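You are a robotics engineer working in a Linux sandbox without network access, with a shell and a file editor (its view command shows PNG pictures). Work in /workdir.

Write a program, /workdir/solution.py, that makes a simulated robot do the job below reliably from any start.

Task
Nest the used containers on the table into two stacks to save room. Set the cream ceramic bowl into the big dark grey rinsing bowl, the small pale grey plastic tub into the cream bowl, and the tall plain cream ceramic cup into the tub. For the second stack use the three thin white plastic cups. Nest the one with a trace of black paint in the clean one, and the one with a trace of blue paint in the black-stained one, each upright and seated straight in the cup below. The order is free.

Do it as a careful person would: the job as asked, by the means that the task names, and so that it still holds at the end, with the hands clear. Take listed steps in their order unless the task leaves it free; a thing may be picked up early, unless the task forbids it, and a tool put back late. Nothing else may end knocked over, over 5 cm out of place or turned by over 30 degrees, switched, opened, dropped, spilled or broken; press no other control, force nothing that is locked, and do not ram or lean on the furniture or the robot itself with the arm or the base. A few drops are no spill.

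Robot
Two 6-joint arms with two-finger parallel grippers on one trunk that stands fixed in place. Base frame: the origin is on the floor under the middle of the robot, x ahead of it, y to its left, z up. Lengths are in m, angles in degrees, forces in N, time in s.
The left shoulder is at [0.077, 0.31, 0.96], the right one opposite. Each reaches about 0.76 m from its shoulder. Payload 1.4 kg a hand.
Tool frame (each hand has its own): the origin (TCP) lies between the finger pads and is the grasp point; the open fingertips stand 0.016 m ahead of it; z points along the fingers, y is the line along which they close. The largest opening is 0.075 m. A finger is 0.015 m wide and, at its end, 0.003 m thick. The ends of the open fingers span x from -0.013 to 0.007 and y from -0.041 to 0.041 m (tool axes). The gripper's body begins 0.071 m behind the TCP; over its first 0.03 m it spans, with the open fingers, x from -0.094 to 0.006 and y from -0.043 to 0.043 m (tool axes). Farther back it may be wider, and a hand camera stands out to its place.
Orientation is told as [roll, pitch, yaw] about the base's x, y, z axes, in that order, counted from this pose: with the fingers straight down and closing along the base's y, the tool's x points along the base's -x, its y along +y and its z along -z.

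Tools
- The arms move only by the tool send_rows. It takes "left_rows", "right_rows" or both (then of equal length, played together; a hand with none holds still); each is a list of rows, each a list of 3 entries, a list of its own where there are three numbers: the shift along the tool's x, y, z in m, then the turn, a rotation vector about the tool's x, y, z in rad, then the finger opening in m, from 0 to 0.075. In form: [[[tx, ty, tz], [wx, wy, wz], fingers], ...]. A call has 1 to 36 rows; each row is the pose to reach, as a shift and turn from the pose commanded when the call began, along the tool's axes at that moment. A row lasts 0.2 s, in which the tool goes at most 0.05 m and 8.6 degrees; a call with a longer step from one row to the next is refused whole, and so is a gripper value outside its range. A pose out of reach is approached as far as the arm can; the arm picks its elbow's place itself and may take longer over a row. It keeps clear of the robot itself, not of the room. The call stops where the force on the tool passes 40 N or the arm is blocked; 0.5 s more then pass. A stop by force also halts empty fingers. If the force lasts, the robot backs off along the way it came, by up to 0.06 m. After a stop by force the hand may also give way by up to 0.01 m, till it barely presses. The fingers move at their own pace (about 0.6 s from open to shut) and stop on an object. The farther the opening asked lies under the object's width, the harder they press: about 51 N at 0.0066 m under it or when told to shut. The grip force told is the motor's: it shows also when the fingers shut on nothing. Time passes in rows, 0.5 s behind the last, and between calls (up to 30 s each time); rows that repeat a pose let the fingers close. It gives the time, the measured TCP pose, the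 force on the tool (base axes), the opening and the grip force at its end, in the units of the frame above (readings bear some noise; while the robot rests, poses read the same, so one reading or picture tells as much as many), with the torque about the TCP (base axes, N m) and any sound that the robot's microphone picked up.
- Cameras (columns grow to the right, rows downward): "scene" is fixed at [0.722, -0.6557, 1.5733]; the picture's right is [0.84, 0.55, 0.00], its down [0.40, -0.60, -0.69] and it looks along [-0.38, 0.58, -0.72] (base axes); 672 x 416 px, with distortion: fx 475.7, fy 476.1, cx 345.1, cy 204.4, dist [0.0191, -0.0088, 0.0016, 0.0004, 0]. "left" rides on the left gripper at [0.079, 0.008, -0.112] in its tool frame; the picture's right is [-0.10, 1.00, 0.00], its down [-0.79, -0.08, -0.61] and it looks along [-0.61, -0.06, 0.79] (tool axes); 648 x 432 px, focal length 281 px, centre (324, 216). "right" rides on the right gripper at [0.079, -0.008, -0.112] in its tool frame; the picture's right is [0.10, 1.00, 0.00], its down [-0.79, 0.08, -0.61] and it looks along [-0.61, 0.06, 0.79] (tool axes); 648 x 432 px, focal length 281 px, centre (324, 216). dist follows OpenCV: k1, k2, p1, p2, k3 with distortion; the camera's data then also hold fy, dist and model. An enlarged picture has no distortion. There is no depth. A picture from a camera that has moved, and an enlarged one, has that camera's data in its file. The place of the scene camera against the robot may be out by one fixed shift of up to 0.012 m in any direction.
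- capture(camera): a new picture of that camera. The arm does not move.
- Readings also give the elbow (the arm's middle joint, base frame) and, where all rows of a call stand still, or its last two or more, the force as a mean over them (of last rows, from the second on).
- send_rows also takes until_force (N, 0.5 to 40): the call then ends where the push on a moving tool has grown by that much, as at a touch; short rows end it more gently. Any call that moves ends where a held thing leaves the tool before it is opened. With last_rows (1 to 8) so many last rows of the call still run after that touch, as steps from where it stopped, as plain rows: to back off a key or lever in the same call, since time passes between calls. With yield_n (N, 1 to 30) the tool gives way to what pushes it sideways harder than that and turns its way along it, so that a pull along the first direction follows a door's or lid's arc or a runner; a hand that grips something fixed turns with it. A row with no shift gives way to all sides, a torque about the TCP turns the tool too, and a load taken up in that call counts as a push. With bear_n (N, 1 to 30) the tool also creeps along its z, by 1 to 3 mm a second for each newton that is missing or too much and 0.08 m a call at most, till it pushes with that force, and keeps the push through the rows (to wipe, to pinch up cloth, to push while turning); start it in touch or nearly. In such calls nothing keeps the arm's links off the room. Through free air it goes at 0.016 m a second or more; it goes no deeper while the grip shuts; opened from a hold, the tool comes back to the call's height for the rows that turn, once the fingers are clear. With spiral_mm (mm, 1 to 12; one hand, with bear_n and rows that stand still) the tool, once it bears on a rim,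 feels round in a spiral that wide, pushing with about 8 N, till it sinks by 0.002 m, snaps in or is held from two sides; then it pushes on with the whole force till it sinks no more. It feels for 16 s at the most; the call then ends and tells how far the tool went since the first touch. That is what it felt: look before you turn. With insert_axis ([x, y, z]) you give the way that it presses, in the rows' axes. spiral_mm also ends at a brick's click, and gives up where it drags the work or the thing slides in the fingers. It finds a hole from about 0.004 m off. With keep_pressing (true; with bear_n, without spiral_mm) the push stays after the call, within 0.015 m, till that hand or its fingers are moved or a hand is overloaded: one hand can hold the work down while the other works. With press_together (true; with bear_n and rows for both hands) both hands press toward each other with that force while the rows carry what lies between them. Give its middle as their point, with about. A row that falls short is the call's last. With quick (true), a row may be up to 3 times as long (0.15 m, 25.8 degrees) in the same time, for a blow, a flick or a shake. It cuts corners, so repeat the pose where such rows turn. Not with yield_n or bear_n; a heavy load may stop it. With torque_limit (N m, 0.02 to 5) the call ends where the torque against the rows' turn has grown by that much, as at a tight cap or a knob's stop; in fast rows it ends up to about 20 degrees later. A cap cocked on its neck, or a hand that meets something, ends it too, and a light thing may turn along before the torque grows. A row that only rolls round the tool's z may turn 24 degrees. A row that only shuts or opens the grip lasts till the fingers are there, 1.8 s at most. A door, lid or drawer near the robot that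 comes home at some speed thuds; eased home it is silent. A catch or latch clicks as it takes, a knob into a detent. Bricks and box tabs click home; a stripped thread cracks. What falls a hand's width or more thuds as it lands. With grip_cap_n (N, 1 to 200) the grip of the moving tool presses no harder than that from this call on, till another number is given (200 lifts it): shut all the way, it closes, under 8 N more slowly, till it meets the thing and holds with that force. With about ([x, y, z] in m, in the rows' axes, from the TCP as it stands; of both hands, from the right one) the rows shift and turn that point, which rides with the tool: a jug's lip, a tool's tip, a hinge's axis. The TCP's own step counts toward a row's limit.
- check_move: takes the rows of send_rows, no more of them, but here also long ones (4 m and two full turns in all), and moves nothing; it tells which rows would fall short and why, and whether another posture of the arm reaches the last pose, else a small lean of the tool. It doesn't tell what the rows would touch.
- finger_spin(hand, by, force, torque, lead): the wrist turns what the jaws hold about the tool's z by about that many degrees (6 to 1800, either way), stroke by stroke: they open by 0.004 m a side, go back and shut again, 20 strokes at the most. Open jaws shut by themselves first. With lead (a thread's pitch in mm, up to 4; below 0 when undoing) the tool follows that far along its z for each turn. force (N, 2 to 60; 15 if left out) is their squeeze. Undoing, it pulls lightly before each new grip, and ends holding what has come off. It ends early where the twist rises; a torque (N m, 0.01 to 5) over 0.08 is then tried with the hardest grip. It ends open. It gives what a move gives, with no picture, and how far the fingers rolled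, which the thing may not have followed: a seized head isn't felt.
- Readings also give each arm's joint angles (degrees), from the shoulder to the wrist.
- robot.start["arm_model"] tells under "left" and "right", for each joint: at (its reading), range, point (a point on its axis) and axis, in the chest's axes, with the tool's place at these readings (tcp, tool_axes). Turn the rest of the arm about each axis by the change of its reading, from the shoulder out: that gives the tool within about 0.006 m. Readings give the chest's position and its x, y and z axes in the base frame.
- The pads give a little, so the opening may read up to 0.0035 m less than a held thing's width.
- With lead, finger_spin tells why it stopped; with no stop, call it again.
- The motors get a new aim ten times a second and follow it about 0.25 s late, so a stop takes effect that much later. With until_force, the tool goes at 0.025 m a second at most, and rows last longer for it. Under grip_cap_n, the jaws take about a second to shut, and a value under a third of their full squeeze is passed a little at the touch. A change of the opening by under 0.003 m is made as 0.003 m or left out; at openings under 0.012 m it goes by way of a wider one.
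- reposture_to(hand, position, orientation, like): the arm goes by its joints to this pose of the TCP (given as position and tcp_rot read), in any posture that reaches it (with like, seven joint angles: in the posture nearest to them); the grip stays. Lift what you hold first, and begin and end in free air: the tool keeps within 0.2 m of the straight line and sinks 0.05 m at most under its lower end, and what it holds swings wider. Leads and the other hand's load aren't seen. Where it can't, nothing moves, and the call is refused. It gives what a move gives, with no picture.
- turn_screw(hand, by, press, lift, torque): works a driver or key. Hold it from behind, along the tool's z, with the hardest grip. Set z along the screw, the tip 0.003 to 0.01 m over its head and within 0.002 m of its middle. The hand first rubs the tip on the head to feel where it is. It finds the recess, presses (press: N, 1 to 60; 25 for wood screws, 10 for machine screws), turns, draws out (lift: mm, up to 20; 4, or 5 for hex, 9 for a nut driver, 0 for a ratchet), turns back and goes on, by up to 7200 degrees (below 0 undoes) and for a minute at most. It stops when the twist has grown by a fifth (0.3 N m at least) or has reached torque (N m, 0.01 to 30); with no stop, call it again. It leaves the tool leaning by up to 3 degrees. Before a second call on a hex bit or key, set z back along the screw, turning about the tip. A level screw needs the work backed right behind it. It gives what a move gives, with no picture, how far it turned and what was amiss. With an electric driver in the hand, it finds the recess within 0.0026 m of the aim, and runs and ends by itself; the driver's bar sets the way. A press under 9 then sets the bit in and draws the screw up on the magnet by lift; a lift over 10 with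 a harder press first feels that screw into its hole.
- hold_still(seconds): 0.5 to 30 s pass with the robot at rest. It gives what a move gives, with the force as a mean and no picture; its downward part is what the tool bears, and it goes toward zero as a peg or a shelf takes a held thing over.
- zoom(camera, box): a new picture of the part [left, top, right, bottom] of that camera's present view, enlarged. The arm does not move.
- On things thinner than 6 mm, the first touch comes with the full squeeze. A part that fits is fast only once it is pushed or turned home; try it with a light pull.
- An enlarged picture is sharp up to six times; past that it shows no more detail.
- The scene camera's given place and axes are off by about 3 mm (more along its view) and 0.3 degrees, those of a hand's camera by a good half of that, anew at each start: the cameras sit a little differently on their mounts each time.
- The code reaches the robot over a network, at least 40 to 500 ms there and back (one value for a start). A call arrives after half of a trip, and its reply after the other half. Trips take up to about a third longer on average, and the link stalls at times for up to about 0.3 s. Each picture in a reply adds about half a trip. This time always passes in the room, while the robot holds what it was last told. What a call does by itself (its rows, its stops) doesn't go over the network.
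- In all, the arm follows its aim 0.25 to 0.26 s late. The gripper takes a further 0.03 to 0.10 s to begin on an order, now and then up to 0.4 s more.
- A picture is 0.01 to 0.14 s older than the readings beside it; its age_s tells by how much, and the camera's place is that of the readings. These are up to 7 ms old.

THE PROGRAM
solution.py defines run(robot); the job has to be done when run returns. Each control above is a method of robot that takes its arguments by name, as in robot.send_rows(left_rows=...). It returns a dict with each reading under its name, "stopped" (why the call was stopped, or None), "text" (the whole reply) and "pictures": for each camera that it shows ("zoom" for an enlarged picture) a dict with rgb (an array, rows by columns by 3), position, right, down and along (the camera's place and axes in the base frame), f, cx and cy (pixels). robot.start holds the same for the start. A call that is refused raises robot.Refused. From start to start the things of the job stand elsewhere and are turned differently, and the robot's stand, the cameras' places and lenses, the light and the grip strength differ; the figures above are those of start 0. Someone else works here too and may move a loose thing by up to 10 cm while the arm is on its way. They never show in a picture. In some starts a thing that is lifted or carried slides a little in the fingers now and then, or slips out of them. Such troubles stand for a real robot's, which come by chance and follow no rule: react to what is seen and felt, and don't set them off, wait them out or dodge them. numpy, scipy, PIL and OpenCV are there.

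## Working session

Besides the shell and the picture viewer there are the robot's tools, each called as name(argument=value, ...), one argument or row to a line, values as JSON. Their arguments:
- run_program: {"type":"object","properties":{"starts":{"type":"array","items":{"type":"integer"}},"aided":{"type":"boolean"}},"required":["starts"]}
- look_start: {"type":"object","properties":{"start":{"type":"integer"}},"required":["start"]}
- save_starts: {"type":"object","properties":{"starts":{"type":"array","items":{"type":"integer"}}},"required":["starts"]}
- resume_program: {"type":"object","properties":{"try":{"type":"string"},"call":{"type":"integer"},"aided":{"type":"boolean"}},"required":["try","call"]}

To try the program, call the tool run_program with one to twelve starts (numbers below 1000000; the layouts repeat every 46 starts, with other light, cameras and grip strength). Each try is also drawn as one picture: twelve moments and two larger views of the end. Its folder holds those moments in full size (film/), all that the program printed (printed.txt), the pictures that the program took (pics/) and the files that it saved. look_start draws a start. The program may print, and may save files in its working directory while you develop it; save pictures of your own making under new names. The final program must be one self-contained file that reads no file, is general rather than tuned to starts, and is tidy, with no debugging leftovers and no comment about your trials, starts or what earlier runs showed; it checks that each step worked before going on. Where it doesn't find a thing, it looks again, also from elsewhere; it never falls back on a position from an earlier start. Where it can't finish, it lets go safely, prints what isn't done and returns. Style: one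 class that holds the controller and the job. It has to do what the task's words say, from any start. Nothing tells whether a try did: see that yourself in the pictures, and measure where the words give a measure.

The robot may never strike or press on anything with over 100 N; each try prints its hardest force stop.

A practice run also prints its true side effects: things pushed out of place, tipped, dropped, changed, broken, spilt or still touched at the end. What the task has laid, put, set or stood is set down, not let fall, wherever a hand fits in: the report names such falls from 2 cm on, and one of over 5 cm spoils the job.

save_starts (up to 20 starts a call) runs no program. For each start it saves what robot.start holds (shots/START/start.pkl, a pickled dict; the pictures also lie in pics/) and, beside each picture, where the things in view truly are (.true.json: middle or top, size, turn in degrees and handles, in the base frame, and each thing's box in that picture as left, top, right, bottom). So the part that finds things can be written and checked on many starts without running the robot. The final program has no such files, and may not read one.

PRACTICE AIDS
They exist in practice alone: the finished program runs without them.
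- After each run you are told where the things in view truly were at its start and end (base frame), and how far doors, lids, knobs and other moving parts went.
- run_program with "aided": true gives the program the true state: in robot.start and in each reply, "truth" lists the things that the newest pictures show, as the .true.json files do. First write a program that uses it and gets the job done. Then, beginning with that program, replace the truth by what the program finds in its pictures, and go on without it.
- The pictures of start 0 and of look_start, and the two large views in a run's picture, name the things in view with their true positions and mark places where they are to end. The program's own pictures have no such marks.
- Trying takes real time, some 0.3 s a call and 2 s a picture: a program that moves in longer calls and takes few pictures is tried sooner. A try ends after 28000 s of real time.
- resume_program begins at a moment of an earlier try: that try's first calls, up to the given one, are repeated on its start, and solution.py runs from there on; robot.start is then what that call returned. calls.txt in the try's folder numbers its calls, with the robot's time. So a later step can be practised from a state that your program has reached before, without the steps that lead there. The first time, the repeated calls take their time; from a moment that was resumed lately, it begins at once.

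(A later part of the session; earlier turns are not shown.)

```bash
cd /workdir && cat src/a_base.py src/b_vision.py
```

```text
"""Nest the containers on the table into two stacks.

Every container is a known shape of revolution.  Its outline is fitted to the edges in the pictures: the
scene camera gives a map of the table, the hand cameras tie each arm to that map and show how a thing
sits in the fingers.  A container is carried by a pinch on its wall, just under the rim.
"""
from collections import Counter
from itertools import product

import cv2
import numpy as np
from scipy.linalg import block_diag
from scipy.ndimage import binary_opening, binary_propagation, distance_transform_edt, maximum_filter
from scipy.spatial.transform import Rotation

TABLE = 0.75
UP = np.array([0.0, 0.0, 1.0])
TOOL_DOWN = np.diag([-1.0, 1.0, -1.0])
HANDS = ("left", "right")
WORK_AREA = ((0.12, 0.98), (-0.8, 0.8))


class Record:
    """Named values; two records are equal only if they are the same one."""

    def __init__(self, **values):
        self.__dict__.update(values)

    def but(self, **changes):
        """A copy in which some values are changed."""
        return Record(**{**vars(self), **changes})


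def shape(profile, inner, oval=1.0, pinch=0.0, seat=0.0, hub=0.0):
    """A container's shape, told in mm.

    profile is the outside as (radius, height) from the rim to the foot, inner the radius inside the rim,
    pinch how far the fingers reach down the wall, and seat how far the foot stands above that of its host.
    hub is the height, on its axis, of the point on which a guest has to be centred to stand upright.
    """
    wall = np.array(profile) / 1000.0
    height = wall[0, 1]
    wall[:, 1] -= height
    return Record(wall=wall, radius=wall[0, 0], height=height, inner=inner / 1000.0, oval=oval,
                  pinch=pinch / 1000.0, seat=seat / 1000.0, hub=hub / 1000.0)


SHAPES = {
    "basin": shape([(107.8, 63), (93.5, 60), (70, 0)], 91.5, oval=0.785),
    "bowl": shape([(70, 55), (68, 44), (63.5, 31), (55.5, 19), (45, 10), (33, 4), (28, 0)], 67.2,
                  pinch=24, seat=12, hub=70),
    "tub": shape([(49.8, 59.5), (43.4, 2), (41.6, 0)], 48.2, pinch=22, seat=15, hub=20),
    "mug": shape([(42, 88.5), (40.3, 14), (38.8, 6), (35, 0)], 36.7, pinch=22, seat=4),
    "cup": shape([(33.9, 54.7), (27.5, 1), (26.5, 0)], 32.7, pinch=18, seat=31, hub=40),
}


# ---------------------------------------------------------------------------------------------- geometry

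def unit(v):
    return v / np.maximum(np.linalg.norm(v, axis=-1, keepdims=True), 1e-12)


def turn(vector):
    return Rotation.from_rotvec(np.reshape(vector, (-1, 3))).as_matrix().reshape(np.shape(vector) + (3,))


def turn_of(matrix):
    return Rotation.from_matrix(matrix.reshape(-1, 3, 3)).as_rotvec().reshape(matrix.shape[:-1])


def frame(position, axes=np.eye(3)):
    position = np.asarray(position, float)
    out = np.zeros(np.broadcast_shapes(position.shape[:-1], axes.shape[:-2]) + (4, 4))
    out[..., :3, :3], out[..., :3, 3], out[..., 3, 3] = axes, position, 1.0
    return out


def inverse(pose):
    return np.linalg.inv(pose)


def apply(pose, points):
    """Points after one rigid move, or after each of many."""
    shift = pose[:3, 3] if pose.ndim == 2 else pose[..., None, :3, 3]
    return points @ np.swapaxes(pose[..., :3, :3], -1, -2) + shift


def motion(twist, pivot):
    """The rigid move that turns by twist[3:] about the pivot and then shifts by twist[:3]."""
    axes = turn(twist[..., 3:])
    return frame(pivot + twist[..., :3] - axes @ pivot, axes)


def nudged(pose, twist):
    """A pose turned on the spot and shifted, both in the base's axes."""
    return frame(pose[..., :3, 3] + twist[..., :3], turn(twist[..., 3:]) @ pose[..., :3, :3])


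def shifted(pose, shift):
    return frame(pose[..., :3, 3] + shift, pose[..., :3, :3])


def twist_between(start, end):
    """The twist by which start is nudged into end."""
    return np.concatenate([end[..., :3, 3] - start[..., :3, 3],
                           turn_of(end[..., :3, :3] @ np.swapaxes(start[..., :3, :3], -1, -2))], -1)


def box_points(x, y, z):
    return np.stack(np.meshgrid(x, y, z), -1).reshape(-1, 3)


def lean_of(pose):
    """Degrees by which a container's axis is off the vertical."""
    return np.degrees(np.arccos(np.clip(pose[2, 2], -1, 1)))


def is_fallen(thing):
    return lean_of(thing.pose) > 12


def body(kind, pose):
    """A container; the pose has its origin in the middle of the rim and its z along the axis."""
    return Record(kind=kind, shape=SHAPES[kind], pose=pose, name=kind, host=None, marks=np.zeros(3))


def apart(one, other):
    return np.linalg.norm(one.pose[:2, 3] - other.pose[:2, 3])


def ring(form, radius, z, count=72):
    angle = np.linspace(0, 2 * np.pi, count, endpoint=False)
    return np.stack([radius * np.cos(angle), radius * form.oval * np.sin(angle), np.full(count, z)], -1)


def radial(thing, points):
    """Distance from the axis (an oval is made round) and height over the rim of points."""
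    local = apply(inverse(thing.pose), points)
    return np.hypot(local[..., 0], local[..., 1] / thing.shape.oval), local[..., 2]


def wall_radius(form, z):
    return np.interp(z, form.wall[::-1, 1], form.wall[::-1, 0])


def skin(form):
    """Points all over the outside of a container."""
    return np.concatenate([ring(form, wall_radius(form, z), z, 20) for z in np.linspace(0, -form.height, 5)])


def lowest_of(thing):
    return apply(thing.pose, skin(thing.shape))[:, 2].min()


def foot_of(thing):
    return apply(thing.pose, -UP * thing.shape.height)


def moved(things, move):
    return [body(thing.kind, move @ thing.pose) for thing in things]


# ------------------------------------------------------------------------------------------------ vision

BINS = 12
FEWEST_MARKS = 14
CELL = 0.005
CHART = np.stack(np.meshgrid(*(np.arange(*span, CELL) for span in WORK_AREA), TABLE - 0.002), -1)[:, :, 0]


def make_view(picture):
    """A picture with its camera, made ready for looking for edges."""
    rgb = picture["rgb"].astype(np.float32)
    axes, _, back = np.linalg.svd(np.column_stack([picture[k] for k in ("right", "down", "along")]))
    smooth = cv2.GaussianBlur(rgb, (0, 0), 0.9)
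    gx = cv2.Sobel(smooth, cv2.CV_32F, 1, 0, scale=1 / 8)
    gy = cv2.Sobel(smooth, cv2.CV_32F, 0, 1, scale=1 / 8)
    grain = float(np.percentile(np.sqrt((gx ** 2 + gy ** 2).mean(2)), 35))
    return Record(rgb=rgb, smooth=smooth, gx=gx, gy=gy, faint=max(0.6, 2.0 * grain),
                  pose=frame(picture["position"], axes @ back), dist=picture.get("dist"),
                  focal=np.array([picture["f"], picture.get("fy", picture["f"])]),
                  centre=np.array([picture["cx"], picture["cy"]]) - 0.5,
                  size=np.array(rgb.shape[1::-1]), clear=np.ones(rgb.shape[:2], np.uint8), fields={})


def project(view, points):
    local = (points - view.pose[:3, 3]) @ view.pose[:3, :3]
    xy = local[..., :2] / np.maximum(local[..., 2:], 1e-3)
    if view.dist is not None:
        k1, k2, p1, p2, k3 = view.dist
        x, y = xy[..., 0], xy[..., 1]
        r2 = np.minimum(x * x + y * y, 1.5)
        gain = 1 + r2 * (k1 + r2 * (k2 + r2 * k3))
        xy = np.stack([x * gain + 2 * p1 * x * y + p2 * (r2 + 2 * x * x),
                       y * gain + p1 * (r2 + 2 * y * y) + 2 * p2 * x * y], -1)
    return xy * view.focal + view.centre


def in_sight(view, pixels):
    """Which pixels lie in the picture and aren't covered by the robot."""
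    at = np.rint(np.clip(pixels, -1, view.size)).astype(int)
    inside = np.all((at >= 2) & (at < view.size - 2), -1)
    at = np.clip(at, 0, view.size - 1)
    return inside & (view.clear[at[..., 1], at[..., 0]] > 0)


def sample(image, pixels):
    flat = pixels.reshape(len(pixels), -1, 2).astype(np.float32)
    values = cv2.remap(image, flat, None, cv2.INTER_LINEAR, borderMode=cv2.BORDER_REPLICATE)
    return values.reshape(pixels.shape[:-1] + image.shape[2:])


def hidden_by(thing, eye, points):
    """Which points lie behind the wall or the floor of a container."""
    form = thing.shape
    to_local = inverse(thing.pose)
    start, ends = apply(to_local, eye), apply(to_local, points)
    rays = ends - start
    rise = np.where(np.abs(rays[:, 2]) < 1e-6, 1e-6, rays[:, 2])
    share = np.sort(np.clip((np.array([0.0, -form.height])[:, None] - start[2]) / rise, 0, 1), 0)
    steps = share[0] + np.linspace(0, 1, 14)[:, None] * (share[1] - share[0])
    way = start + steps[..., None] * rays
    off = np.hypot(way[..., 0], way[..., 1] / form.oval) - wall_radius(form, way[..., 2])
    through_wall = (off.min(0) < 0.001) & (off.max(0) > form.inner - form.radius - 0.001)
    through_floor = (off.min(0) < 0) & (np.minimum(start[2], ends[:, 2]) < -form.height)
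    return (share[1] > share[0]) & (through_wall | through_floor)


def outline(thing, eye, others=(), count=64):
    """Points and tangents of the edges that a container shows to an eye."""
    form = thing.shape
    local_eye = apply(inverse(thing.pose), eye)
    rim = ring(form, form.radius, 0.0, count)
    points, tangents = [], []

    def add_ring(circle, keep):
        points.append(circle[keep])
        tangents.append((np.roll(circle, -1, 0) - np.roll(circle, 1, 0))[keep])

    from_above = local_eye[2] > 0.08 * np.linalg.norm(local_eye)
    everywhere = np.ones(count, bool)
    if from_above:
        add_ring(ring(form, form.inner, 0.0, count), everywhere)
    if form.oval < 1:
        add_ring(rim, everywhere)
    else:
        mesh = np.concatenate([ring(form, r, z, count) for r, z in form.wall])
        ahead = unit(mesh.mean(0) - local_eye)
        across = np.linalg.svd(ahead[None])[2][1:]
        rays = mesh - local_eye
        flat = (rays @ across.T) / np.maximum(rays @ ahead, 1e-3)[:, None]
        hull = cv2.convexHull(flat.astype(np.float32) * 1000, returnPoints=False).ravel()
        add_ring(rim, everywhere if from_above else np.isin(np.arange(count), hull))
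        after = np.roll(hull, -1)
        length = np.linalg.norm(flat[after] - flat[hull], axis=1)
        spacing = length.sum() / (1.3 * count)
        length[(hull < count) & (after < count)] = 0
        run = np.cumsum(length)
        marks = np.arange(spacing / 2, run[-1], spacing)
        edge = np.searchsorted(run, marks)
        chord = mesh[after[edge]] - mesh[hull[edge]]
        points.append(mesh[after[edge]] - chord * ((run[edge] - marks) / length[edge])[:, None])
        tangents.append(chord)
    points = apply(thing.pose, np.concatenate(points))
    tangents = unit(np.concatenate(tangents)) @ thing.pose[:3, :3].T
    keep = np.ones(len(points), bool)
    for other in others:
        if other is not thing:
            keep &= ~hidden_by(other, eye, points)
    return points[keep], tangents[keep]


def edge_field(view, spread):
    """For each direction, how clear an edge that runs that way lies within some pixels of each pixel."""
    if spread not in view.fields:
        xx, xy, yy = ((a * b).mean(2) for a, b in ((view.gx, view.gx), (view.gx, view.gy), (view.gy, view.gy)))
        energy = xx + yy + 1e-9
        strength = energy / (energy + view.faint ** 2) * view.clear
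        kernel = cv2.getStructuringElement(cv2.MORPH_ELLIPSE, (2 * spread + 1, 2 * spread + 1))
        layers = []
        for angle in np.arange(BINS) * np.pi / BINS:
            c, s = np.float32(np.cos(angle)), np.float32(np.sin(angle))
            share = (xx * s * s - 2 * xy * s * c + yy * c * c) / energy
            layers.append(cv2.dilate(strength * share ** 6, kernel))
        layers = np.array(layers)
        view.fields[spread] = layers - 0.6 * np.roll(layers, BINS // 2, 0)
    return view.fields[spread]


def sweep(view, points, tangents, moves, spread):
    """How well the picture shows these edges after each of the rigid moves."""
    field = edge_field(view, spread)
    scores = []
    for part in np.array_split(moves, 1 + len(moves) // 1000):
        pixels = project(view, apply(part, points))
        heading = project(view, apply(part, points + 0.001 * tangents)) - pixels
        way = np.rint(np.arctan2(heading[..., 1], heading[..., 0]) * BINS / np.pi).astype(int) % BINS
        seen = in_sight(view, pixels)
        at = np.rint(np.clip(pixels, 0, view.size - 1)).astype(int)
        total = (field[way, at[..., 1], at[..., 0]] * seen).sum(1)
        scores.append(total / np.maximum(seen.sum(1), 0.7 * len(points)))
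    return np.concatenate(scores)


def edges_in_sight(view, things, others, count=64):
    parts = [outline(thing, view.pose[:3, 3], list(others) + list(things), count) for thing in things]
    points, tangents = (np.concatenate(column) for column in zip(*parts))
    seen = in_sight(view, project(view, points))
    return points[seen], tangents[seen]


def edge_marks(view, things, others, reach):
    """For each outline point in sight: its pixel normal and the edge strength along that normal."""
    points, tangents = edges_in_sight(view, things, others)
    if len(points) < FEWEST_MARKS:
        return None
    pixels = project(view, points)
    along = unit(project(view, points + 0.0005 * tangents) - pixels)
    normal = along[:, ::-1] * [1, -1]
    offsets = np.arange(-reach, reach + 0.01, 0.5)
    line = pixels[:, None] + offsets[:, None] * normal[:, None]
    patch = line[:, :, None] + np.array([-2.0, 0.0, 2.0])[:, None] * along[:, None, None]
    gx, gy = sample(view.gx, patch).mean(2), sample(view.gy, patch).mean(2)
    across = ((gx * normal[:, :1, None] + gy * normal[:, 1:, None]) ** 2).mean(2)
    askew = ((gx * along[:, :1, None] + gy * along[:, 1:, None]) ** 2).mean(2)
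    peak = np.ones_like(across, bool)
    peak[:, 1:-1] = (across[:, 1:-1] >= across[:, :-2]) & (across[:, 1:-1] > across[:, 2:])
    peak[:, [0, -1]] = False
    strength = across / (across + 6 * askew + view.faint ** 2) * peak * in_sight(view, line)
    return Record(points=points, pixels=pixels, normal=normal, offsets=offsets, strength=strength)


def doubt_of(shift, degrees):
    """Covariance of a twist, from the spreads along and about the base's axes."""
    return np.diag(np.concatenate([np.ones(3) * shift, np.ones(3) * np.radians(degrees)]) ** 2)


def fit(view, things, others, doubt, pivot, twist, widths):
    """Move containers as one rigid group till their outlines lie on the picture's edges.

    Gives the move, its twist about the pivot with a covariance, and the support: the share of the
    outline in sight that lies on an edge.
    """
    prior = np.linalg.inv(doubt)
    for width in widths:
        move = motion(twist, pivot)
        marks = edge_marks(view, moved(things, move), others, np.ceil(2.5 * width))
        if marks is None:
            return Record(move=np.eye(4), twist=np.zeros(6), doubt=doubt, support=0.0, count=0)
        lever = marks.points - pivot - twist[:3]
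        nudges = [np.broadcast_to(e, lever.shape) for e in np.eye(3)] + [np.cross(e, lever) for e in np.eye(3)]
        slope = np.stack([((project(view, marks.points + 1e-4 * n) - marks.pixels) * marks.normal).sum(1) / 1e-4
                          for n in nudges], 1)
        step = np.zeros(6)
        for _ in range(6):
            near = marks.strength * np.exp(-0.5 * ((marks.offsets - (slope @ step)[:, None]) / width) ** 2)
            total = near.sum(1)
            aim = (near * marks.offsets).sum(1) / (total + 1e-9)
            weight = total / (total + 0.3) / (3 * width ** 2)
            normal = (slope.T * weight) @ slope + prior
            step = np.linalg.solve(normal, slope.T @ (weight * aim) - prior @ twist)
        twist = twist + step
    hit = near.max(1)
    return Record(move=motion(twist, pivot), twist=twist, doubt=np.linalg.inv(normal), support=hit.mean(),
                  count=len(hit))


def locate(view, things, others, doubt, pivot=None):
    """Like fit, but first searches all over the range that the doubt allows."""
    pivot = things[0].pose[:3, 3] if pivot is None else pivot
    others = [other for other in others if other not in things]
    points, tangents = edges_in_sight(view, things, others, 40 if len(things) < 3 else 24)
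    starts, fine = [np.zeros(6)], max(1.0, view.focal[0] / 2000)
    if len(points) >= FEWEST_MARKS / 2:
        dice = np.random.default_rng(0)
        root = np.linalg.cholesky(doubt)
        draws = dice.standard_normal((1500, 6))
        strays = project(view, apply(motion(draws[:50] @ root.T, pivot), points)) - project(view, points)
        blur, scale = np.median(np.linalg.norm(strays, axis=-1)), 1.0
        while scale == 1.0 or blur * scale > 3:
            moves = motion(draws @ root.T, pivot)
            scores = sweep(view, points, tangents, moves, int(np.clip(blur * scale / 4, 1, 12)))
            best = draws[np.argsort(0.004 * (draws ** 2).sum(1) - scores)[:30]]
            scale *= 0.45
            draws = np.concatenate([best, np.repeat(best, 30, 0) + scale * dice.standard_normal((900, 6))])
        starts = best[[0, 4, 12]] @ root.T
    fits = [fit(view, things, others, doubt, pivot, start, fine * np.array([3, 2, 1.5, 1, 1])) for start in starts]
    return max(fits, key=lambda f: f.support - 0.002 * f.twist @ np.linalg.solve(doubt, f.twist))


def standing(kind):
    return body(kind, frame(UP * (TABLE + SHAPES[kind].height)))


def stood_up(pose, form, eye):
    """A pose that was seen from an eye, slid along the line of sight till it stands upright on the table."""
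    share = (TABLE + form.height - eye[2]) / (pose[2, 3] - eye[2])
    return frame(eye + share * (pose[:3, 3] - eye), turn(UP * np.arctan2(pose[1, 0], pose[0, 0])))


def candidates(view, stack, count, area, known):
    """The likeliest level moves that bring a stack to where the view shows one like it, the best first."""
    top = stack[-1]
    form, pivot = top.shape, top.pose[:3, 3]
    oval = form.oval < 1
    step = 0.007 if oval else 0.0035
    xs, ys = (np.arange(low, high, step) for low, high in area)
    grid = box_points(xs, ys, [pivot[2]])
    pixels = project(view, grid)
    seen = np.all((pixels > 0) & (pixels < view.size), 1)
    for other in known:
        seen &= radial(other, grid)[0] > other.shape.radius
    if not seen.any():
        return []
    distance = np.median(np.linalg.norm(grid[seen] - view.pose[:3, 3], axis=1))
    spread = int(np.clip(round(0.6 * step * view.focal[0] / distance), 1, 8))
    circles = [apply(top.pose, ring(form, r, 0.0, 48)[k::2]) for k, r in enumerate((form.radius, form.inner))]
    tangents = unit(np.concatenate([np.roll(c, -1, 0) - np.roll(c, 1, 0) for c in circles]))
    yaws = np.radians(np.arange(0, 180, 15)) if oval else [0.0]
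    twists = np.array([np.c_[grid - pivot, np.tile(UP * yaw, (len(grid), 1))] for yaw in yaws])
    scores = np.zeros((len(yaws), len(grid)))
    for row, twist in zip(scores, twists):
        row[seen] = sweep(view, np.concatenate(circles), tangents, motion(twist[seen], pivot), spread)
    chart = scores.max(0).reshape(len(ys), len(xs))
    peaks = np.flatnonzero((chart == maximum_filter(chart, 7)) & (chart > 0.15))
    found = []
    for k in peaks[np.argsort(-chart.ravel()[peaks])][:3 * count]:
        move = motion(twists[scores[:, k].argmax(), k], pivot)
        result = fit(view, moved(stack, move), known, doubt_of([0.01, 0.01, 0.005], [0.3, 0.3, 15]), grid[k],
                     np.zeros(6), (1.5 * spread, spread, 1, 1))
        guess = Record(stack=stack, move=result.move @ move, support=result.support, place=grid[k] + result.twist[:3])
        if result.count and all(np.linalg.norm((guess.place - other.place)[:2]) > 0.008 for other in found):
            found.append(guess)
    return sorted(found, key=lambda guess: -guess.support)[:count]


def unexplained(view, known):
    """The view without the edges that known containers account for."""
    clear = view.clear.copy()
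    for thing in known:
        for x, y in project(view, edges_in_sight(view, [thing], known, 256)[0]):
            cv2.circle(clear, (round(x), round(y)), 2, 0, -1)
    return view.but(clear=clear, fields={})


def attitudes(kind, place):
    """A container at a place, in all the ways in which it may lean or lie, on the table or on something."""
    for lean, raised in product(np.radians([0, 15, 30, 45, 65, 88]), (0.0, 0.03, 0.06)):
        for yaw in np.linspace(0, 2 * np.pi, 1 + int(18 * np.sin(lean)), endpoint=False):
            thing = body(kind, frame([*place[:2], 0.0], turn(yaw * UP) @ turn([0.0, lean, 0.0])))
            yield body(kind, shifted(thing.pose, (TABLE + raised - lowest_of(thing)) * UP))


def could_rest(thing, known):
    """Whether a container is neither in the table, nor high in the air, nor in the wall of another one."""
    middle = (thing.pose[:3, 3] + foot_of(thing)) / 2
    points = middle + 0.75 * (apply(thing.pose, skin(thing.shape)) - middle)
    return -0.012 < lowest_of(thing) - TABLE < 0.08 and not any(hidden_by(k, middle, points).any() for k in known)


def tumbled(view, kind, place, known):
    """The ways in which a view may show a container that has fallen near a place, the likeliest first."""
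    rest, eye = unexplained(view, known), view.pose[:3, 3]
    shifts = box_points(*[np.arange(-0.15, 0.15, 0.007)] * 2, [0.0])
    spread = int(np.clip(round(0.004 * view.focal[0] / np.linalg.norm(place - eye)), 1, 8))
    guesses, found = [], []
    for thing in attitudes(kind, place):
        scores = sweep(rest, *outline(thing, eye, count=20), frame(shifts), spread)
        guesses.append((scores.max(), shifted(thing.pose, shifts[scores.argmax()])))
    for _, pose in sorted(guesses, key=lambda guess: -guess[0])[:40]:
        result = fit(rest, [body(kind, pose)], known, doubt_of(0.015, 10), pose[:3, 3], np.zeros(6),
                     (1.5 * spread, spread, spread, 2, 1.5, 1, 1))
        thing = body(kind, result.move @ pose)
        if result.count > 50 and result.support > 0.45 and has_its_colour(view, thing, known):
            found.append((result.support, thing))
    return [thing for _, thing in sorted(found, key=lambda find: -find[0])]


def colours_at(view, points, blockers):
    """The picture's colours at those of the points that are in sight."""
    keep = in_sight(view, project(view, points))
    for blocker in blockers:
        keep &= ~hidden_by(blocker, view.pose[:3, 3], points)
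    return sample(view.smooth, project(view, points[keep])[None])[0] + 1.0 if keep.any() else np.zeros((0, 3))


def wall_colours(view, thing, others):
    """Colours of a container's wall a little under the rim: of the inside, or else of the outside."""
    form = thing.shape
    for gap in (form.inner - form.radius - 0.002, 0.002):
        points = np.concatenate([ring(form, wall_radius(form, z) + gap, z, 48) for z in (-0.008, -0.014, -0.02)])
        colours = colours_at(view, apply(thing.pose, points), [thing, *others])
        if len(colours) >= 10:
            break
    return colours


def has_its_colour(view, thing, others):
    """Whether a container is as plain, as bright and as warm in tone against the table as its kind is."""
    form = thing.shape
    around = np.concatenate([ring(form, form.radius + gap, TABLE, 48) for gap in (0.02, 0.035, 0.05, 0.08, 0.11)])
    table = colours_at(view, around + thing.pose[:3, 3] * [1, 1, 0], [thing, *others])
    wall = wall_colours(view, thing, others)
    if len(table) < 10 or len(wall) < 10:
        return False
    red, green, blue = np.median(wall, 0) / np.median(table, 0)
    warmth, mottle = np.log(red / blue), np.log(wall[:, 0] / wall[:, 2]).std()
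    if thing.kind == "basin":
        return green < 0.6
    return mottle < 0.06 and green > 0.5 and (warmth > 0.05 if thing.kind in ("bowl", "mug") else abs(warmth) < 0.08)


def table_chart(view, things):
    """For each point of the chart: how far it lies from the table's edge, and from what else is on the table."""
    pixels = project(view, CHART)
    feet = np.any([np.linalg.norm((CHART - foot_of(t))[..., :2], axis=-1) < t.shape.wall[-1, 0] * t.shape.oval
                   for t in things], 0)
    hidden = np.any([hidden_by(thing, view.pose[:3, 3], CHART.reshape(-1, 3)) for thing in things], 0)
    off = distance_transform_edt(~(feet | hidden.reshape(feet.shape))) * CELL
    unseen = off < 0.012
    seen = in_sight(view, pixels) & ~unseen
    colours = sample(view.smooth, pixels) + 1.0
    shade = colours / np.median(colours[seen & (off < 0.1)], 0)
    # Sharp detail tells of a thing; next to a container a good deal of it is only that one's shadow.
    detail = np.abs(view.smooth / cv2.GaussianBlur(view.smooth + 1e-3, (0, 0), 1.5) - 1).mean(2)
    detail = sample(maximum_filter(detail, 3), pixels) / np.interp(off, [0.012, 0.05], [7, 1])
    plain = seen & (detail < max(0.008, 2.5 * np.median(detail[seen & (off < 0.1)]))) & (np.ptp(shade, axis=-1) < 0.12)
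    bare, lit = (binary_propagation(unseen, mask=unseen | plain & (shade[..., 1] > least)) for least in (0.4, 0.8))
    corners = cv2.convexHull(np.argwhere(lit & plain | feet)[:, ::-1].astype(np.int32))
    table = cv2.fillConvexPoly(np.zeros(bare.shape, np.uint8), corners, 1) > 0
    clutter = binary_opening(table & ~bare, np.ones((3, 3)))
    return np.stack([distance_transform_edt(np.pad(part, 1))[1:-1, 1:-1] for part in (table, ~clutter)]) * CELL


def read_chart(chart, points):
    cells = np.rint((points[..., :2] - CHART[0, 0, :2]) / CELL).astype(int)
    return chart[:, np.clip(cells[..., 1], 0, len(CHART) - 1), np.clip(cells[..., 0], 0, CHART.shape[1] - 1)]


def floor_marks(view, cup, others):
    """The shares of a cup's floor that a view shows as plain, as black and as blue."""
    form = cup.shape
    floor = np.concatenate([ring(form, r, 0.004 - form.height, int(2000 * r)) for r in np.arange(0.004, 0.023, 0.003)])
    seen, wall = colours_at(view, apply(cup.pose, floor), [cup, *others]), wall_colours(view, cup, others)
    if len(wall) < 8:
        return np.zeros(3)
    red, green, blue = (seen / np.median(wall, 0)).T
    is_blue = (blue > 1.4 * red) & (blue > 0.25)
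    return np.sum([(green > 0.6) & (blue < 1.15 * red), (green < 0.4) & ~is_blue, is_blue], 1) / len(floor)


def paint_of(cup):
    """What lies in a cup, by all views so far.  Wet paint may glare like a plain floor, so stains count first."""
    plain, black, blue = cup.marks
    if cup.name != cup.kind:
        return cup.name.split()[0]
    if max(black, blue) > 0.1:
        return "black" if black > blue else "blue"
    return "clean" if plain > 0.4 and black + blue < 0.03 else None
```

```bash
cd /workdir && cat src/c_arm.py src/d_head.py
```

```text
# --------------------------------------------------------------------------------------- gripper and arm

# A finger in slices along the tool's z: z, least x, greatest x, thickness.
FINGER = np.array([[0.016, -0.005, 0.007, 0.003], [0.006, -0.012, 0.008, 0.0045], [-0.005, -0.020, 0.009, 0.007],
                   [-0.020, -0.030, 0.011, 0.011], [-0.034, -0.041, 0.012, 0.016], [-0.047, -0.060, 0.013, 0.020],
                   [-0.060, -0.087, 0.015, 0.023], [-0.074, -0.087, 0.015, 0.023]])
FINE_FINGER = np.stack([np.interp(np.linspace(0, 5, 16), range(len(FINGER)), c) for c in FINGER.T], 1)
# Flat fingers that span more of a round wall than this squeeze it out as they shut.
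LONGEST_BITE = 0.039
# The gripper's body, its motor, and the camera on its stalk.
HOUSING = np.concatenate([box_points(np.linspace(-0.094, 0.015, 5), np.linspace(-0.046, 0.046, 5), [-0.1, -0.068]),
                          box_points([-0.085, -0.003], [-0.04, 0.0, 0.04], [-0.135, -0.17, -0.2]),
                          *[box_points([x], [-0.019, 0.0, 0.019], [z]) for x, z in
                            ((0.025, -0.133), (0.05, -0.128), (0.071, -0.118), (0.087, -0.106), (0.099, -0.123),
                             (0.084, -0.136))]])


def finger_points(side, width, slices=FINE_FINGER, count=3):
    z, back, front, thick = (column[:, None, None] for column in slices.T)
    x = back + (front - back) * np.linspace(0, 1, count)[:, None]
    y = side * (width / 2 + thick * np.array([0.0, 1.0]))
    return np.stack(np.broadcast_arrays(x, y, z), -1).reshape(-1, 3)


def both_fingers(width):
    return np.concatenate([finger_points(side, width) for side in (-1, 1)])


def clearance(points, things):
    """Least distance from each set of points to the walls and floors of containers."""
    least = np.full(points.shape[:-2], 1.0)
    for thing in things:
        form = thing.shape
        r, z = radial(thing, points)
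        near = (r < form.radius + 0.06) & (z < 0.05)
        corners = np.vstack([form.wall, [0.0, -form.height]])
        lines = np.diff(corners, axis=0)
        offset = np.stack([r[near], z[near]], -1)[:, None] - corners[:-1]
        share = np.clip((offset * lines).sum(-1) / (lines ** 2).sum(-1), 0, 1)
        gaps = np.full(r.shape, 0.05)
        gaps[near] = np.linalg.norm(offset - share[..., None] * lines, axis=-1).min(-1) * form.oval
        gaps -= (r < wall_radius(form, z)) * min(form.radius - form.inner, 0.003)
        least = np.minimum(least, gaps.min(-1))
    return least


def flare_of(form):
    return np.arctan2(form.radius - wall_radius(form, -form.pinch), form.pinch)


def up_the_wall(thing, tool):
    """The direction in which the fingers leave a container's wall."""
    out = unit(apply(inverse(thing.pose), tool[:3, 3]) * [1, 1, 0])
    return thing.pose[:3, :3] @ unit(UP + out * np.tan(flare_of(thing.shape)))


def pinch(form, side, tilt, depth, skew=0.0):
    """The tool's pose, in a container's frame, that holds the wall, and the opening that the wall takes up.

    side says which finger is outside, tilt leans the fingers forward in the plane of the wall, and depth is
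    how far they reach down it.  skew turns them out of that plane, so that they meet the wall's near side.
    """
    flare = flare_of(form)
    out, down = np.array([np.cos(flare), 0, -np.sin(flare)]), -np.array([np.sin(flare), 0, np.cos(flare)])
    level = np.cross(side * out, down)
    c, s = np.cos(np.radians(tilt)), np.sin(np.radians(tilt))
    x, _, z = np.minimum(finger_points(1, 0.0, count=12), [FINGER[0, 2], 1, 1]).T
    along, deep = c * x - s * z, s * x + c * z
    depth = min(depth, LONGEST_BITE * c / max(s, 0.1))
    patch = along[deep > deep.max() - depth]
    width = form.radius - np.sqrt(form.inner ** 2 - (np.ptp(patch) / 2) ** 2)
    middle = [form.radius, 0, 0] - out * width / 2
    place = middle + down * (depth - deep.max()) - level * ((patch.min() + patch.max()) / 2 - 0.002)
    tool = frame(place, np.column_stack([c * level + s * down, side * out, c * down - s * level]))
    skew = np.radians(skew)
    return motion(np.r_[0, 0, 0, -side * skew * UP], middle) @ tool, width + np.ptp(patch) * np.sin(skew)


def cover(view, points, margin):
    """Mark the hull of the points as not clear in the view."""
    if (apply(inverse(view.pose), points)[:, 2] > 0.005).all():
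        hull = cv2.convexHull(np.rint(np.clip(project(view, points), -20000, 20000)).astype(np.int32))
        cv2.fillPoly(view.clear, [hull], 0)
        cv2.polylines(view.clear, [hull], True, 0, int(2 * margin + 1))


def cover_gripper(view, tool, width):
    margin = 3 + 0.012 * view.focal[0]
    for side in (-1, 1):
        for k in range(len(FINGER) - 1):
            cover(view, apply(tool, finger_points(side, width, FINGER[k:k + 2])), margin)
    half = max(0.046, width / 2 + 0.023)
    cover(view, apply(tool, box_points([-0.094, 0.015], [-half, half], [-0.1, -0.068])), margin)


def arm_links(start, hand):
    """Link lengths and joint ranges, from the description that the robot gives."""
    told = start["arm_model"][hand]
    used = [0, 1, 3, 4, 5, 6]
    base, shoulder, elbow, wrist, side, last = np.array(told["point"])[used]
    x, _, z = np.array(told["tool_axes"])
    crossing = last + z * np.dot(side - last, z)
    upper, fore = elbow - shoulder, wrist - elbow
    bend = np.arccos(np.dot(unit(upper), unit(fore)))
    return Record(foot=np.array([base[0], base[1], shoulder[2]]) + start["chest position"],
                  shoulder=np.linalg.norm((shoulder - base)[:2]), upper=np.linalg.norm(upper),
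                  fore=np.linalg.norm(fore), wrist=np.linalg.norm(crossing - wrist),
                  crook=np.radians(told["at"][3]) - bend, tool_length=np.dot(told["tcp"] - crossing, z),
                  tool_offset=np.dot(told["tcp"] - crossing, x), range=np.array(told["range"])[used],
                  sense=-1 if hand == "left" else 1)


def posture(links, tools):
    """The arm, elbow up, at tool poses: its joints' angles (degrees), places and axes, and the spare reach."""
    x, z = tools[..., :3, 0], tools[..., :3, 2]
    crossing = tools[..., :3, 3] - links.tool_length * z - links.tool_offset * x
    outward = unit((crossing - links.foot) * [1, 1, 0])
    hinge = np.cross(UP, outward)

    def in_plane(angle):
        return np.sin(angle)[..., None] * outward + np.cos(angle)[..., None] * UP

    swing = np.arctan2(outward[..., 1], outward[..., 0])
    pitch = np.arctan2((z * outward).sum(-1), z[..., 2]) % (2 * np.pi)
    shoulder, wrist = links.foot + links.shoulder * outward, crossing - links.wrist * in_plane(pitch)
    out, high = ((wrist - shoulder) * outward).sum(-1), (wrist - shoulder)[..., 2]
    span, upper, fore = np.hypot(out, high), links.upper, links.fore
    bend = np.arccos(np.clip((span ** 2 - upper ** 2 - fore ** 2) / (2 * upper * fore), -1, 1))
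    lift = np.arctan2(out, high) - np.arctan2(fore * np.sin(bend), upper + fore * np.cos(bend))
    elbow = bend + links.crook
    sway = np.pi / 2 - links.sense * np.arcsin(np.clip((z * hinge).sum(-1), -1, 1))
    pin = in_plane(pitch + np.pi / 2)
    roll = np.arctan2((np.cross(pin, x) * z).sum(-1), (pin * x).sum(-1))
    angles = np.stack([links.sense * swing, lift, elbow, pitch - lift - elbow, sway, links.sense * roll], -1)
    places = np.broadcast_arrays(links.foot, shoulder, shoulder + upper * in_plane(lift), wrist, crossing, crossing)
    axes = np.broadcast_arrays(UP, hinge, hinge, hinge, pin, z)
    return Record(angles=np.degrees(angles), places=np.stack(places, -2), axes=np.stack(axes, -2), swing=swing,
                  outward=outward, spare=upper + fore - span)


def reach_to(links, poses):
    return np.linalg.norm(poses[..., :2, 3] - links.foot[:2], axis=-1)


def off_the_body(links, tools):
    """How far the gripper keeps off the column that its arm turns on, and off the stand under that."""
    x, y, z = np.moveaxis(apply(tools, HOUSING) - links.foot, -1, 0)
    column = np.hypot(np.hypot(x, y), np.maximum(z - 0.024, 0)) - 0.053
    stand = np.hypot(np.maximum(x - 0.108, 0), np.maximum(z + 0.085, 0))
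    return np.minimum(column, stand).min(-1)


def shortfall(value, wanted):
    """A cost that grows from 0 to 1 as a value drops from what is wanted to 0, and is endless under that."""
    return np.where(value < 0, np.inf, np.clip(1 - value / wanted, 0, 1) ** 2)


def blend(start, end, shares):
    """Poses on the straight way between two."""
    return nudged(start, np.asarray(shares)[:, None] * twist_between(start, end))


def swing_between(links, start, end, count=25):
    """Poses on the way between two that goes round the arm's first joint."""
    swings = [posture(links, pose).swing for pose in (start, end)]
    ends = [motion(np.r_[0, 0, 0, -swing * UP], links.foot) @ pose for swing, pose in zip(swings, (start, end))]
    twists = np.outer(np.linspace(*swings, count), np.r_[0, 0, 0, UP])
    return motion(twists, links.foot) @ blend(*ends, np.linspace(0, 1, count))


def paced(way, spare, step, degrees):
    """Poses, one for each row, that run along a way with a soft start and stop.

    spare is the reach that is left at each pose: near full stretch the elbow has to swing far for a short
    step, and the hand keeps to its way only if it goes slowly there.
    """
    twists = twist_between(way[:-1], way[1:])
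    rows = np.max([np.linalg.norm(twists[:, :3], axis=1) / step,
                   np.linalg.norm(twists[:, 3:], axis=1) / np.radians(degrees),
                   np.abs(np.diff(3.2 / np.sqrt(np.maximum(spare, 0.008))))], 0)
    run = np.r_[0, np.cumsum(rows + 1e-9)]
    count = np.arange(int(run[-1]) + 2)
    speed = np.minimum(np.minimum(count + 1, count[::-1] + 1), 2)
    at = np.interp(np.cumsum(speed) / speed.sum() * run[-1], run, np.arange(len(way)))
    index = np.minimum(at.astype(int), len(way) - 2)
    return nudged(way[index], (at - index)[:, None] * twists[index])


def heading(yaw, tilt):
    """Tool axes that lean the fingers by tilt (degrees) from straight down toward the direction yaw (rad)."""
    yaw, tilt = np.broadcast_arrays(yaw, np.radians(tilt))
    return turn(yaw[..., None] * UP) @ turn(tilt[..., None] * np.array([0.0, -1.0, 0.0])) @ TOOL_DOWN


# ------------------------------------------------------------------------------------------ the controller

KINDS = ("basin", "bowl", "tub", "mug", "cup", "cup", "cup")
JOB = (("bowl", "basin"), ("tub", "bowl"), ("mug", "tub"), ("black cup", "clean cup"), ("blue cup", "black cup"))
# Spread of what the readings don't tell: six joint offsets, a shift of the whole arm, and a local rest.
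LOCAL_ERROR = doubt_of(0.002, 0.45)
ARM_ERROR = block_diag(np.diag(np.radians([0.4, 0.4, 1.0, 3.5, 2.0, 3.0]) ** 2), np.eye(3) * 0.012 ** 2, LOCAL_ERROR)
TILTS = (20, 10, 30, 0, 40, 50, 55, 60, 65, 70)
# Grips as a share of the full depth and a skew: the firm one carries a thing, the others only serve to drag it.
FIRM_GRIP, ANY_GRIP = [(1.0, 0)], list(product((1.0, 0.7, 0.5), (0, 15, 30, 45)))
# How far from an arm's foot a thing is handy, and from where on it may be too far to nest a plastic cup in it.
HANDY_REACH, NESTING_REACH = 0.6, 0.67
# A load may sag in the fingers, which then have to point more steeply down and so reach less far.
SAG = frame(np.zeros(3), turn(np.radians([0.0, 5.0, 0.0])))
WIDE_GAP, NARROW_GAP = 0.03, 0.014
RELEASE_GAPS = (0.026, 0.018, 0.012)
EMPTY_WIDTH = 0.0012
TRAVEL_HEIGHT = TABLE + 0.19
# Metres and degrees for each row.
BRISK, CAREFUL, GENTLE = (0.036, 6.5), (0.022, 5.0), (0.008, 2.5)


class Setback(Exception):
    """A step didn't turn out as it should."""


class Nester:
    """Drives the two arms and does the job."""

    def __init__(self, robot):
        self.robot = robot
        self.last = robot.start
        self.things = []
        self.lost = [[standing(kind)] for kind in KINDS]
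        self.job = JOB
        self.whole_scene = None
        self.chart = None
        self.searched = False
        self.tried = Counter()
        self.stopovers = Counter()
        self.scene_shift = np.zeros(3)
        self.arms = [self.make_arm(hand) for hand in HANDS]

    def make_arm(self, hand):
        arm = Record(hand=hand, links=arm_links(self.last, hand), opening=0.075, load=None, grip=None, origin=None,
                     error=np.zeros(len(ARM_ERROR)), doubt=ARM_ERROR.copy(), tied=False, parked=False, barred=[])
        arm.seen_at = self.reading(arm)
        arm.mount = inverse(arm.seen_at) @ make_view(self.last["pictures"][hand]).pose
        return arm

    # ------------------------------------------------------------------------------- where the hands are

    def reading(self, arm):
        axes = Rotation.from_euler("xyz", self.last[arm.hand + "_tcp_rot"], degrees=True).as_matrix()
        return frame(self.last[arm.hand + "_position"], axes @ TOOL_DOWN)

    def width(self, arm):
        return self.last[arm.hand + "_width"]

    @staticmethod
    def nearness(arm, readings):
        """How much of the local error that was seen last still holds at these poses."""
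        twist = twist_between(arm.seen_at, readings)
        return np.exp(-np.linalg.norm(twist[..., :3], axis=-1) / 0.2 - np.linalg.norm(twist[..., 3:], axis=-1))

    def error_slopes(self, arm, readings):
        """The twist of the tool that each of the arm's errors makes."""
        joints = posture(arm.links, readings)
        swung = np.concatenate([np.cross(joints.axes, readings[..., None, :3, 3] - joints.places), joints.axes], -1)
        shift = np.broadcast_to(np.eye(6, 3), readings.shape[:-2] + (6, 3))
        local = self.nearness(arm, readings)[..., None, None] * np.eye(6)
        return np.concatenate([np.swapaxes(swung, -1, -2), shift, local], -1)

    def on_map(self, arm, readings):
        return nudged(readings, self.error_slopes(arm, readings) @ arm.error)

    def as_read(self, arm, tools):
        """What the arm would read with its tool at these poses on the map."""
        readings = tools
        for _ in range(3):
            readings = nudged(tools, -self.error_slopes(arm, readings) @ arm.error)
        return readings

    def tool(self, arm):
        return self.on_map(arm, self.reading(arm))

    def spare_reach(self, arm, tools):
        """The reach that is left at poses, both as the arm reads them and as it stands."""
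        return np.minimum(posture(arm.links, self.as_read(arm, tools)).spare, posture(arm.links, tools).spare - 0.005)

    def strain(self, arm, tools):
        """How awkward poses are for an arm; endless where it can't take them."""
        readings = self.as_read(arm, tools)
        angles = posture(arm.links, np.array([tools, readings])).angles
        room = np.minimum(angles - arm.links.range[:, 0], arm.links.range[:, 1] - angles).min((0, -1))
        twisted = ((angles[0, ..., 4] - 90) / 90) ** 2 + (angles[0, ..., 5] / 150) ** 2
        nears = [np.linalg.norm(twist_between(pose, readings) * [10, 10, 10, 1, 1, 1], axis=-1) for pose in arm.barred]
        return shortfall(room - 2, 15) + 2 * shortfall(self.spare_reach(arm, tools) - 0.003, 0.03) + twisted \
            + 3 * shortfall(off_the_body(arm.links, readings) - 0.022, 0.03) \
            + sum(shortfall(near - 0.3, 0.2) for near in nears)

    # --------------------------------------------------------------------------------------------- moving

    def send(self, arm, readings):
        """Play poses as rows.  They count from where the tool is read, so its lag is made up for.

        False if the rows ended early for a harmless reason: at a known limit, or as open fingers came off a thing.
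        """
        origin = self.reading(arm)
        arm.parked = False
        for first in range(0, len(readings), 36):
            part = readings[first:first + 36]
            rows = [[step[:3, 3].tolist(), turn_of(step[:3, :3]).tolist(), float(arm.opening)]
                    for step in inverse(origin) @ part]
            self.last = self.robot.send_rows(**{arm.hand + "_rows": rows})
            origin, stopped = part[-1], self.last["stopped"]
            if arm.load:
                before, arm.load.pose = arm.load.pose, self.tool(arm) @ arm.grip
                if self.width(arm) < EMPTY_WIDTH:
                    arm.load.pose = blend(before, arm.load.pose, [0.5])[0]
                    self.give_up_place(arm.load, "slipped out of the fingers")
            if stopped and (arm.load or "left the tool" not in stopped):
                raise Setback(f"the {arm.hand} hand was {stopped}")
            short = "out of reach" in self.last["text"] and np.linalg.norm((self.reading(arm) - origin)[:3, 3]) > 0.015
            if short and np.isfinite(self.strain(arm, self.tool(arm))):
                arm.barred += [origin, self.reading(arm)]
                raise Setback(f"the {arm.hand} hand can't get to where it was sent")
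            if stopped or short:
                return False
        return True

    def follow(self, arm, way, pace):
        """Go along poses on the map; where the rows end early, go on toward a pose a little farther along."""
        way = [self.tool(arm), *way]
        way = np.concatenate([blend(one, other, np.arange(1, 6) / 5) for one, other in zip(way, way[1:])])
        for _ in range(5):
            way = np.concatenate([[self.tool(arm)], way])
            if self.send(arm, paced(self.as_read(arm, way), self.spare_reach(arm, way), *pace)):
                break
            reached = np.linalg.norm(twist_between(self.tool(arm), way), axis=1).argmin()
            way = way[min(reached + 10, len(way) - 1):]

    def settle(self, arm, goal, tolerance=0.001, tries=4):
        """Correct small misses, which the joints' friction leaves."""
        for _ in range(tries):
            miss = twist_between(self.tool(arm), goal)
            if np.linalg.norm(miss[:3]) < tolerance and np.linalg.norm(miss[3:]) < 10 * tolerance:
                break
            self.follow(arm, [goal], GENTLE)

    def open_to(self, arm, opening):
        arm.opening = opening
        self.send(arm, np.array([self.reading(arm)] * 4))

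    def within_reach(self, arm, tools):
        """The poses, drawn toward the arm where they lie beyond its reach."""
        for _ in range(3):
            lacking = np.maximum(0.006 - self.spare_reach(arm, tools), 0)
            tools = shifted(tools, -lacking[..., None] * posture(arm.links, tools).outward)
        return tools

    def standing_things(self, *but):
        held = [arm.load for arm in self.arms]
        return [thing for thing in self.things if thing not in held and thing not in but]

    def routes(self, arm, start, goal):
        """Ways between two poses, each as legs up, across and down; the lowest come first."""
        middle = swing_between(arm.links, start, goal, 3)[1]
        outward = posture(arm.links, middle).outward
        neutral = frame(arm.links.foot + 0.38 * outward, heading(np.arctan2(outward[1], outward[0]), 30.0))
        crossings = [swing_between(arm.links, start, goal)]
        if not arm.load:
            crossings.append(np.concatenate([swing_between(arm.links, start, neutral, 13),
                                             swing_between(arm.links, neutral, goal, 13)]))
        far = np.linalg.norm(start[:2, 3] - goal[:2, 3]) > 0.15
        lowest = TRAVEL_HEIGHT if self.lost or (far and not arm.load) else min(start[2, 3], goal[2, 3])
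        for across in crossings:
            for height in lowest + np.arange(0, 0.15, 0.015):
                lifts = np.outer([1, 0.75, 0.5, 0.25, 0], np.maximum(height - across[:, 2, 3], 0))
                levels = self.within_reach(arm, shifted(across, lifts[..., None] * UP))
                raised = levels[np.isfinite(self.strain(arm, levels)).argmax(0), range(len(across))]
                yield [blend(start, raised[0], [0.5, 1]), raised, blend(raised[-1], goal, [0.5, 1])]

    def travel(self, arm, goal):
        """Go through free air to a pose, no higher than is needed to clear what stands on the way."""
        for other in self.arms:
            if other is not arm and not other.parked and not other.load:
                self.park(other)
        self.take_route(arm, goal)

    def headroom(self, arm, tools):
        """How far the gripper and its load keep off the containers and off what may lie on the table."""
        points = np.concatenate([HOUSING, both_fingers(arm.opening)[::3]])
        if arm.load:
            points = np.concatenate([points, apply(arm.grip, skin(arm.load.shape))])
        points = apply(tools, points)
        return np.minimum(clearance(points, self.standing_things()), points[..., 2].min(-1) - TABLE - 0.012)

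    def take_route(self, arm, goal):
        best, least = None, np.inf
        for legs in self.routes(arm, self.tool(arm), goal):
            unreachable = np.isinf(self.strain(arm, legs[1][1:-1])).sum()
            cost = max(0.028 - self.headroom(arm, legs[1]).min(), 0) + 0.01 * unreachable
            if cost < least - 0.002:
                best, least = legs, cost
            if least < 0.002:
                break
        for leg in best:
            if np.abs(twist_between(self.tool(arm), leg[-1])).max() > 0.008:
                self.follow(arm, leg, CAREFUL if arm.load else BRISK)

    def rise(self, arm, height):
        goal = self.within_reach(arm, shifted(self.tool(arm), height * UP))
        for _ in range(3):
            self.follow(arm, [goal], GENTLE)
            if goal[2, 3] - self.tool(arm)[2, 3] < min(0.008, height / 2):
                break

    def stand_back(self, arm, tool):
        """A free pose behind this one, from where the camera sees what is under it, and past the load."""
        ahead = unit(-tool[:3, 0] * [1, 1, 0])
        aside = unit(tool[:3, 1] * [1, 1, 0]) * (-np.sign(arm.grip[1, 3]) if arm.load else 0)
        steps = box_points([0.1, 0.07, 0.04, 0.0], [0.07, 0.035, 0.0], [0.0, 0.03, 0.06])
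        tools = self.within_reach(arm, shifted(tool, steps @ np.array([-ahead, aside, UP])))
        cost = self.strain(arm, tools) + 4 * shortfall(self.headroom(arm, tools) - 0.012, 0.02)
        return tools[np.argmin(np.minimum(cost, 100) + steps @ [-12, -10, 10])]

    def park(self, arm):
        """Swing an arm aside, out of the way of the other one and of the scene camera."""
        yaw = -arm.links.sense * np.radians(75)
        place = arm.links.foot + [0.27 * np.cos(yaw), 0.27 * np.sin(yaw), 0.06]
        self.take_route(arm, self.on_map(arm, frame(place, heading(yaw, 5.0))))
        arm.parked = True
```

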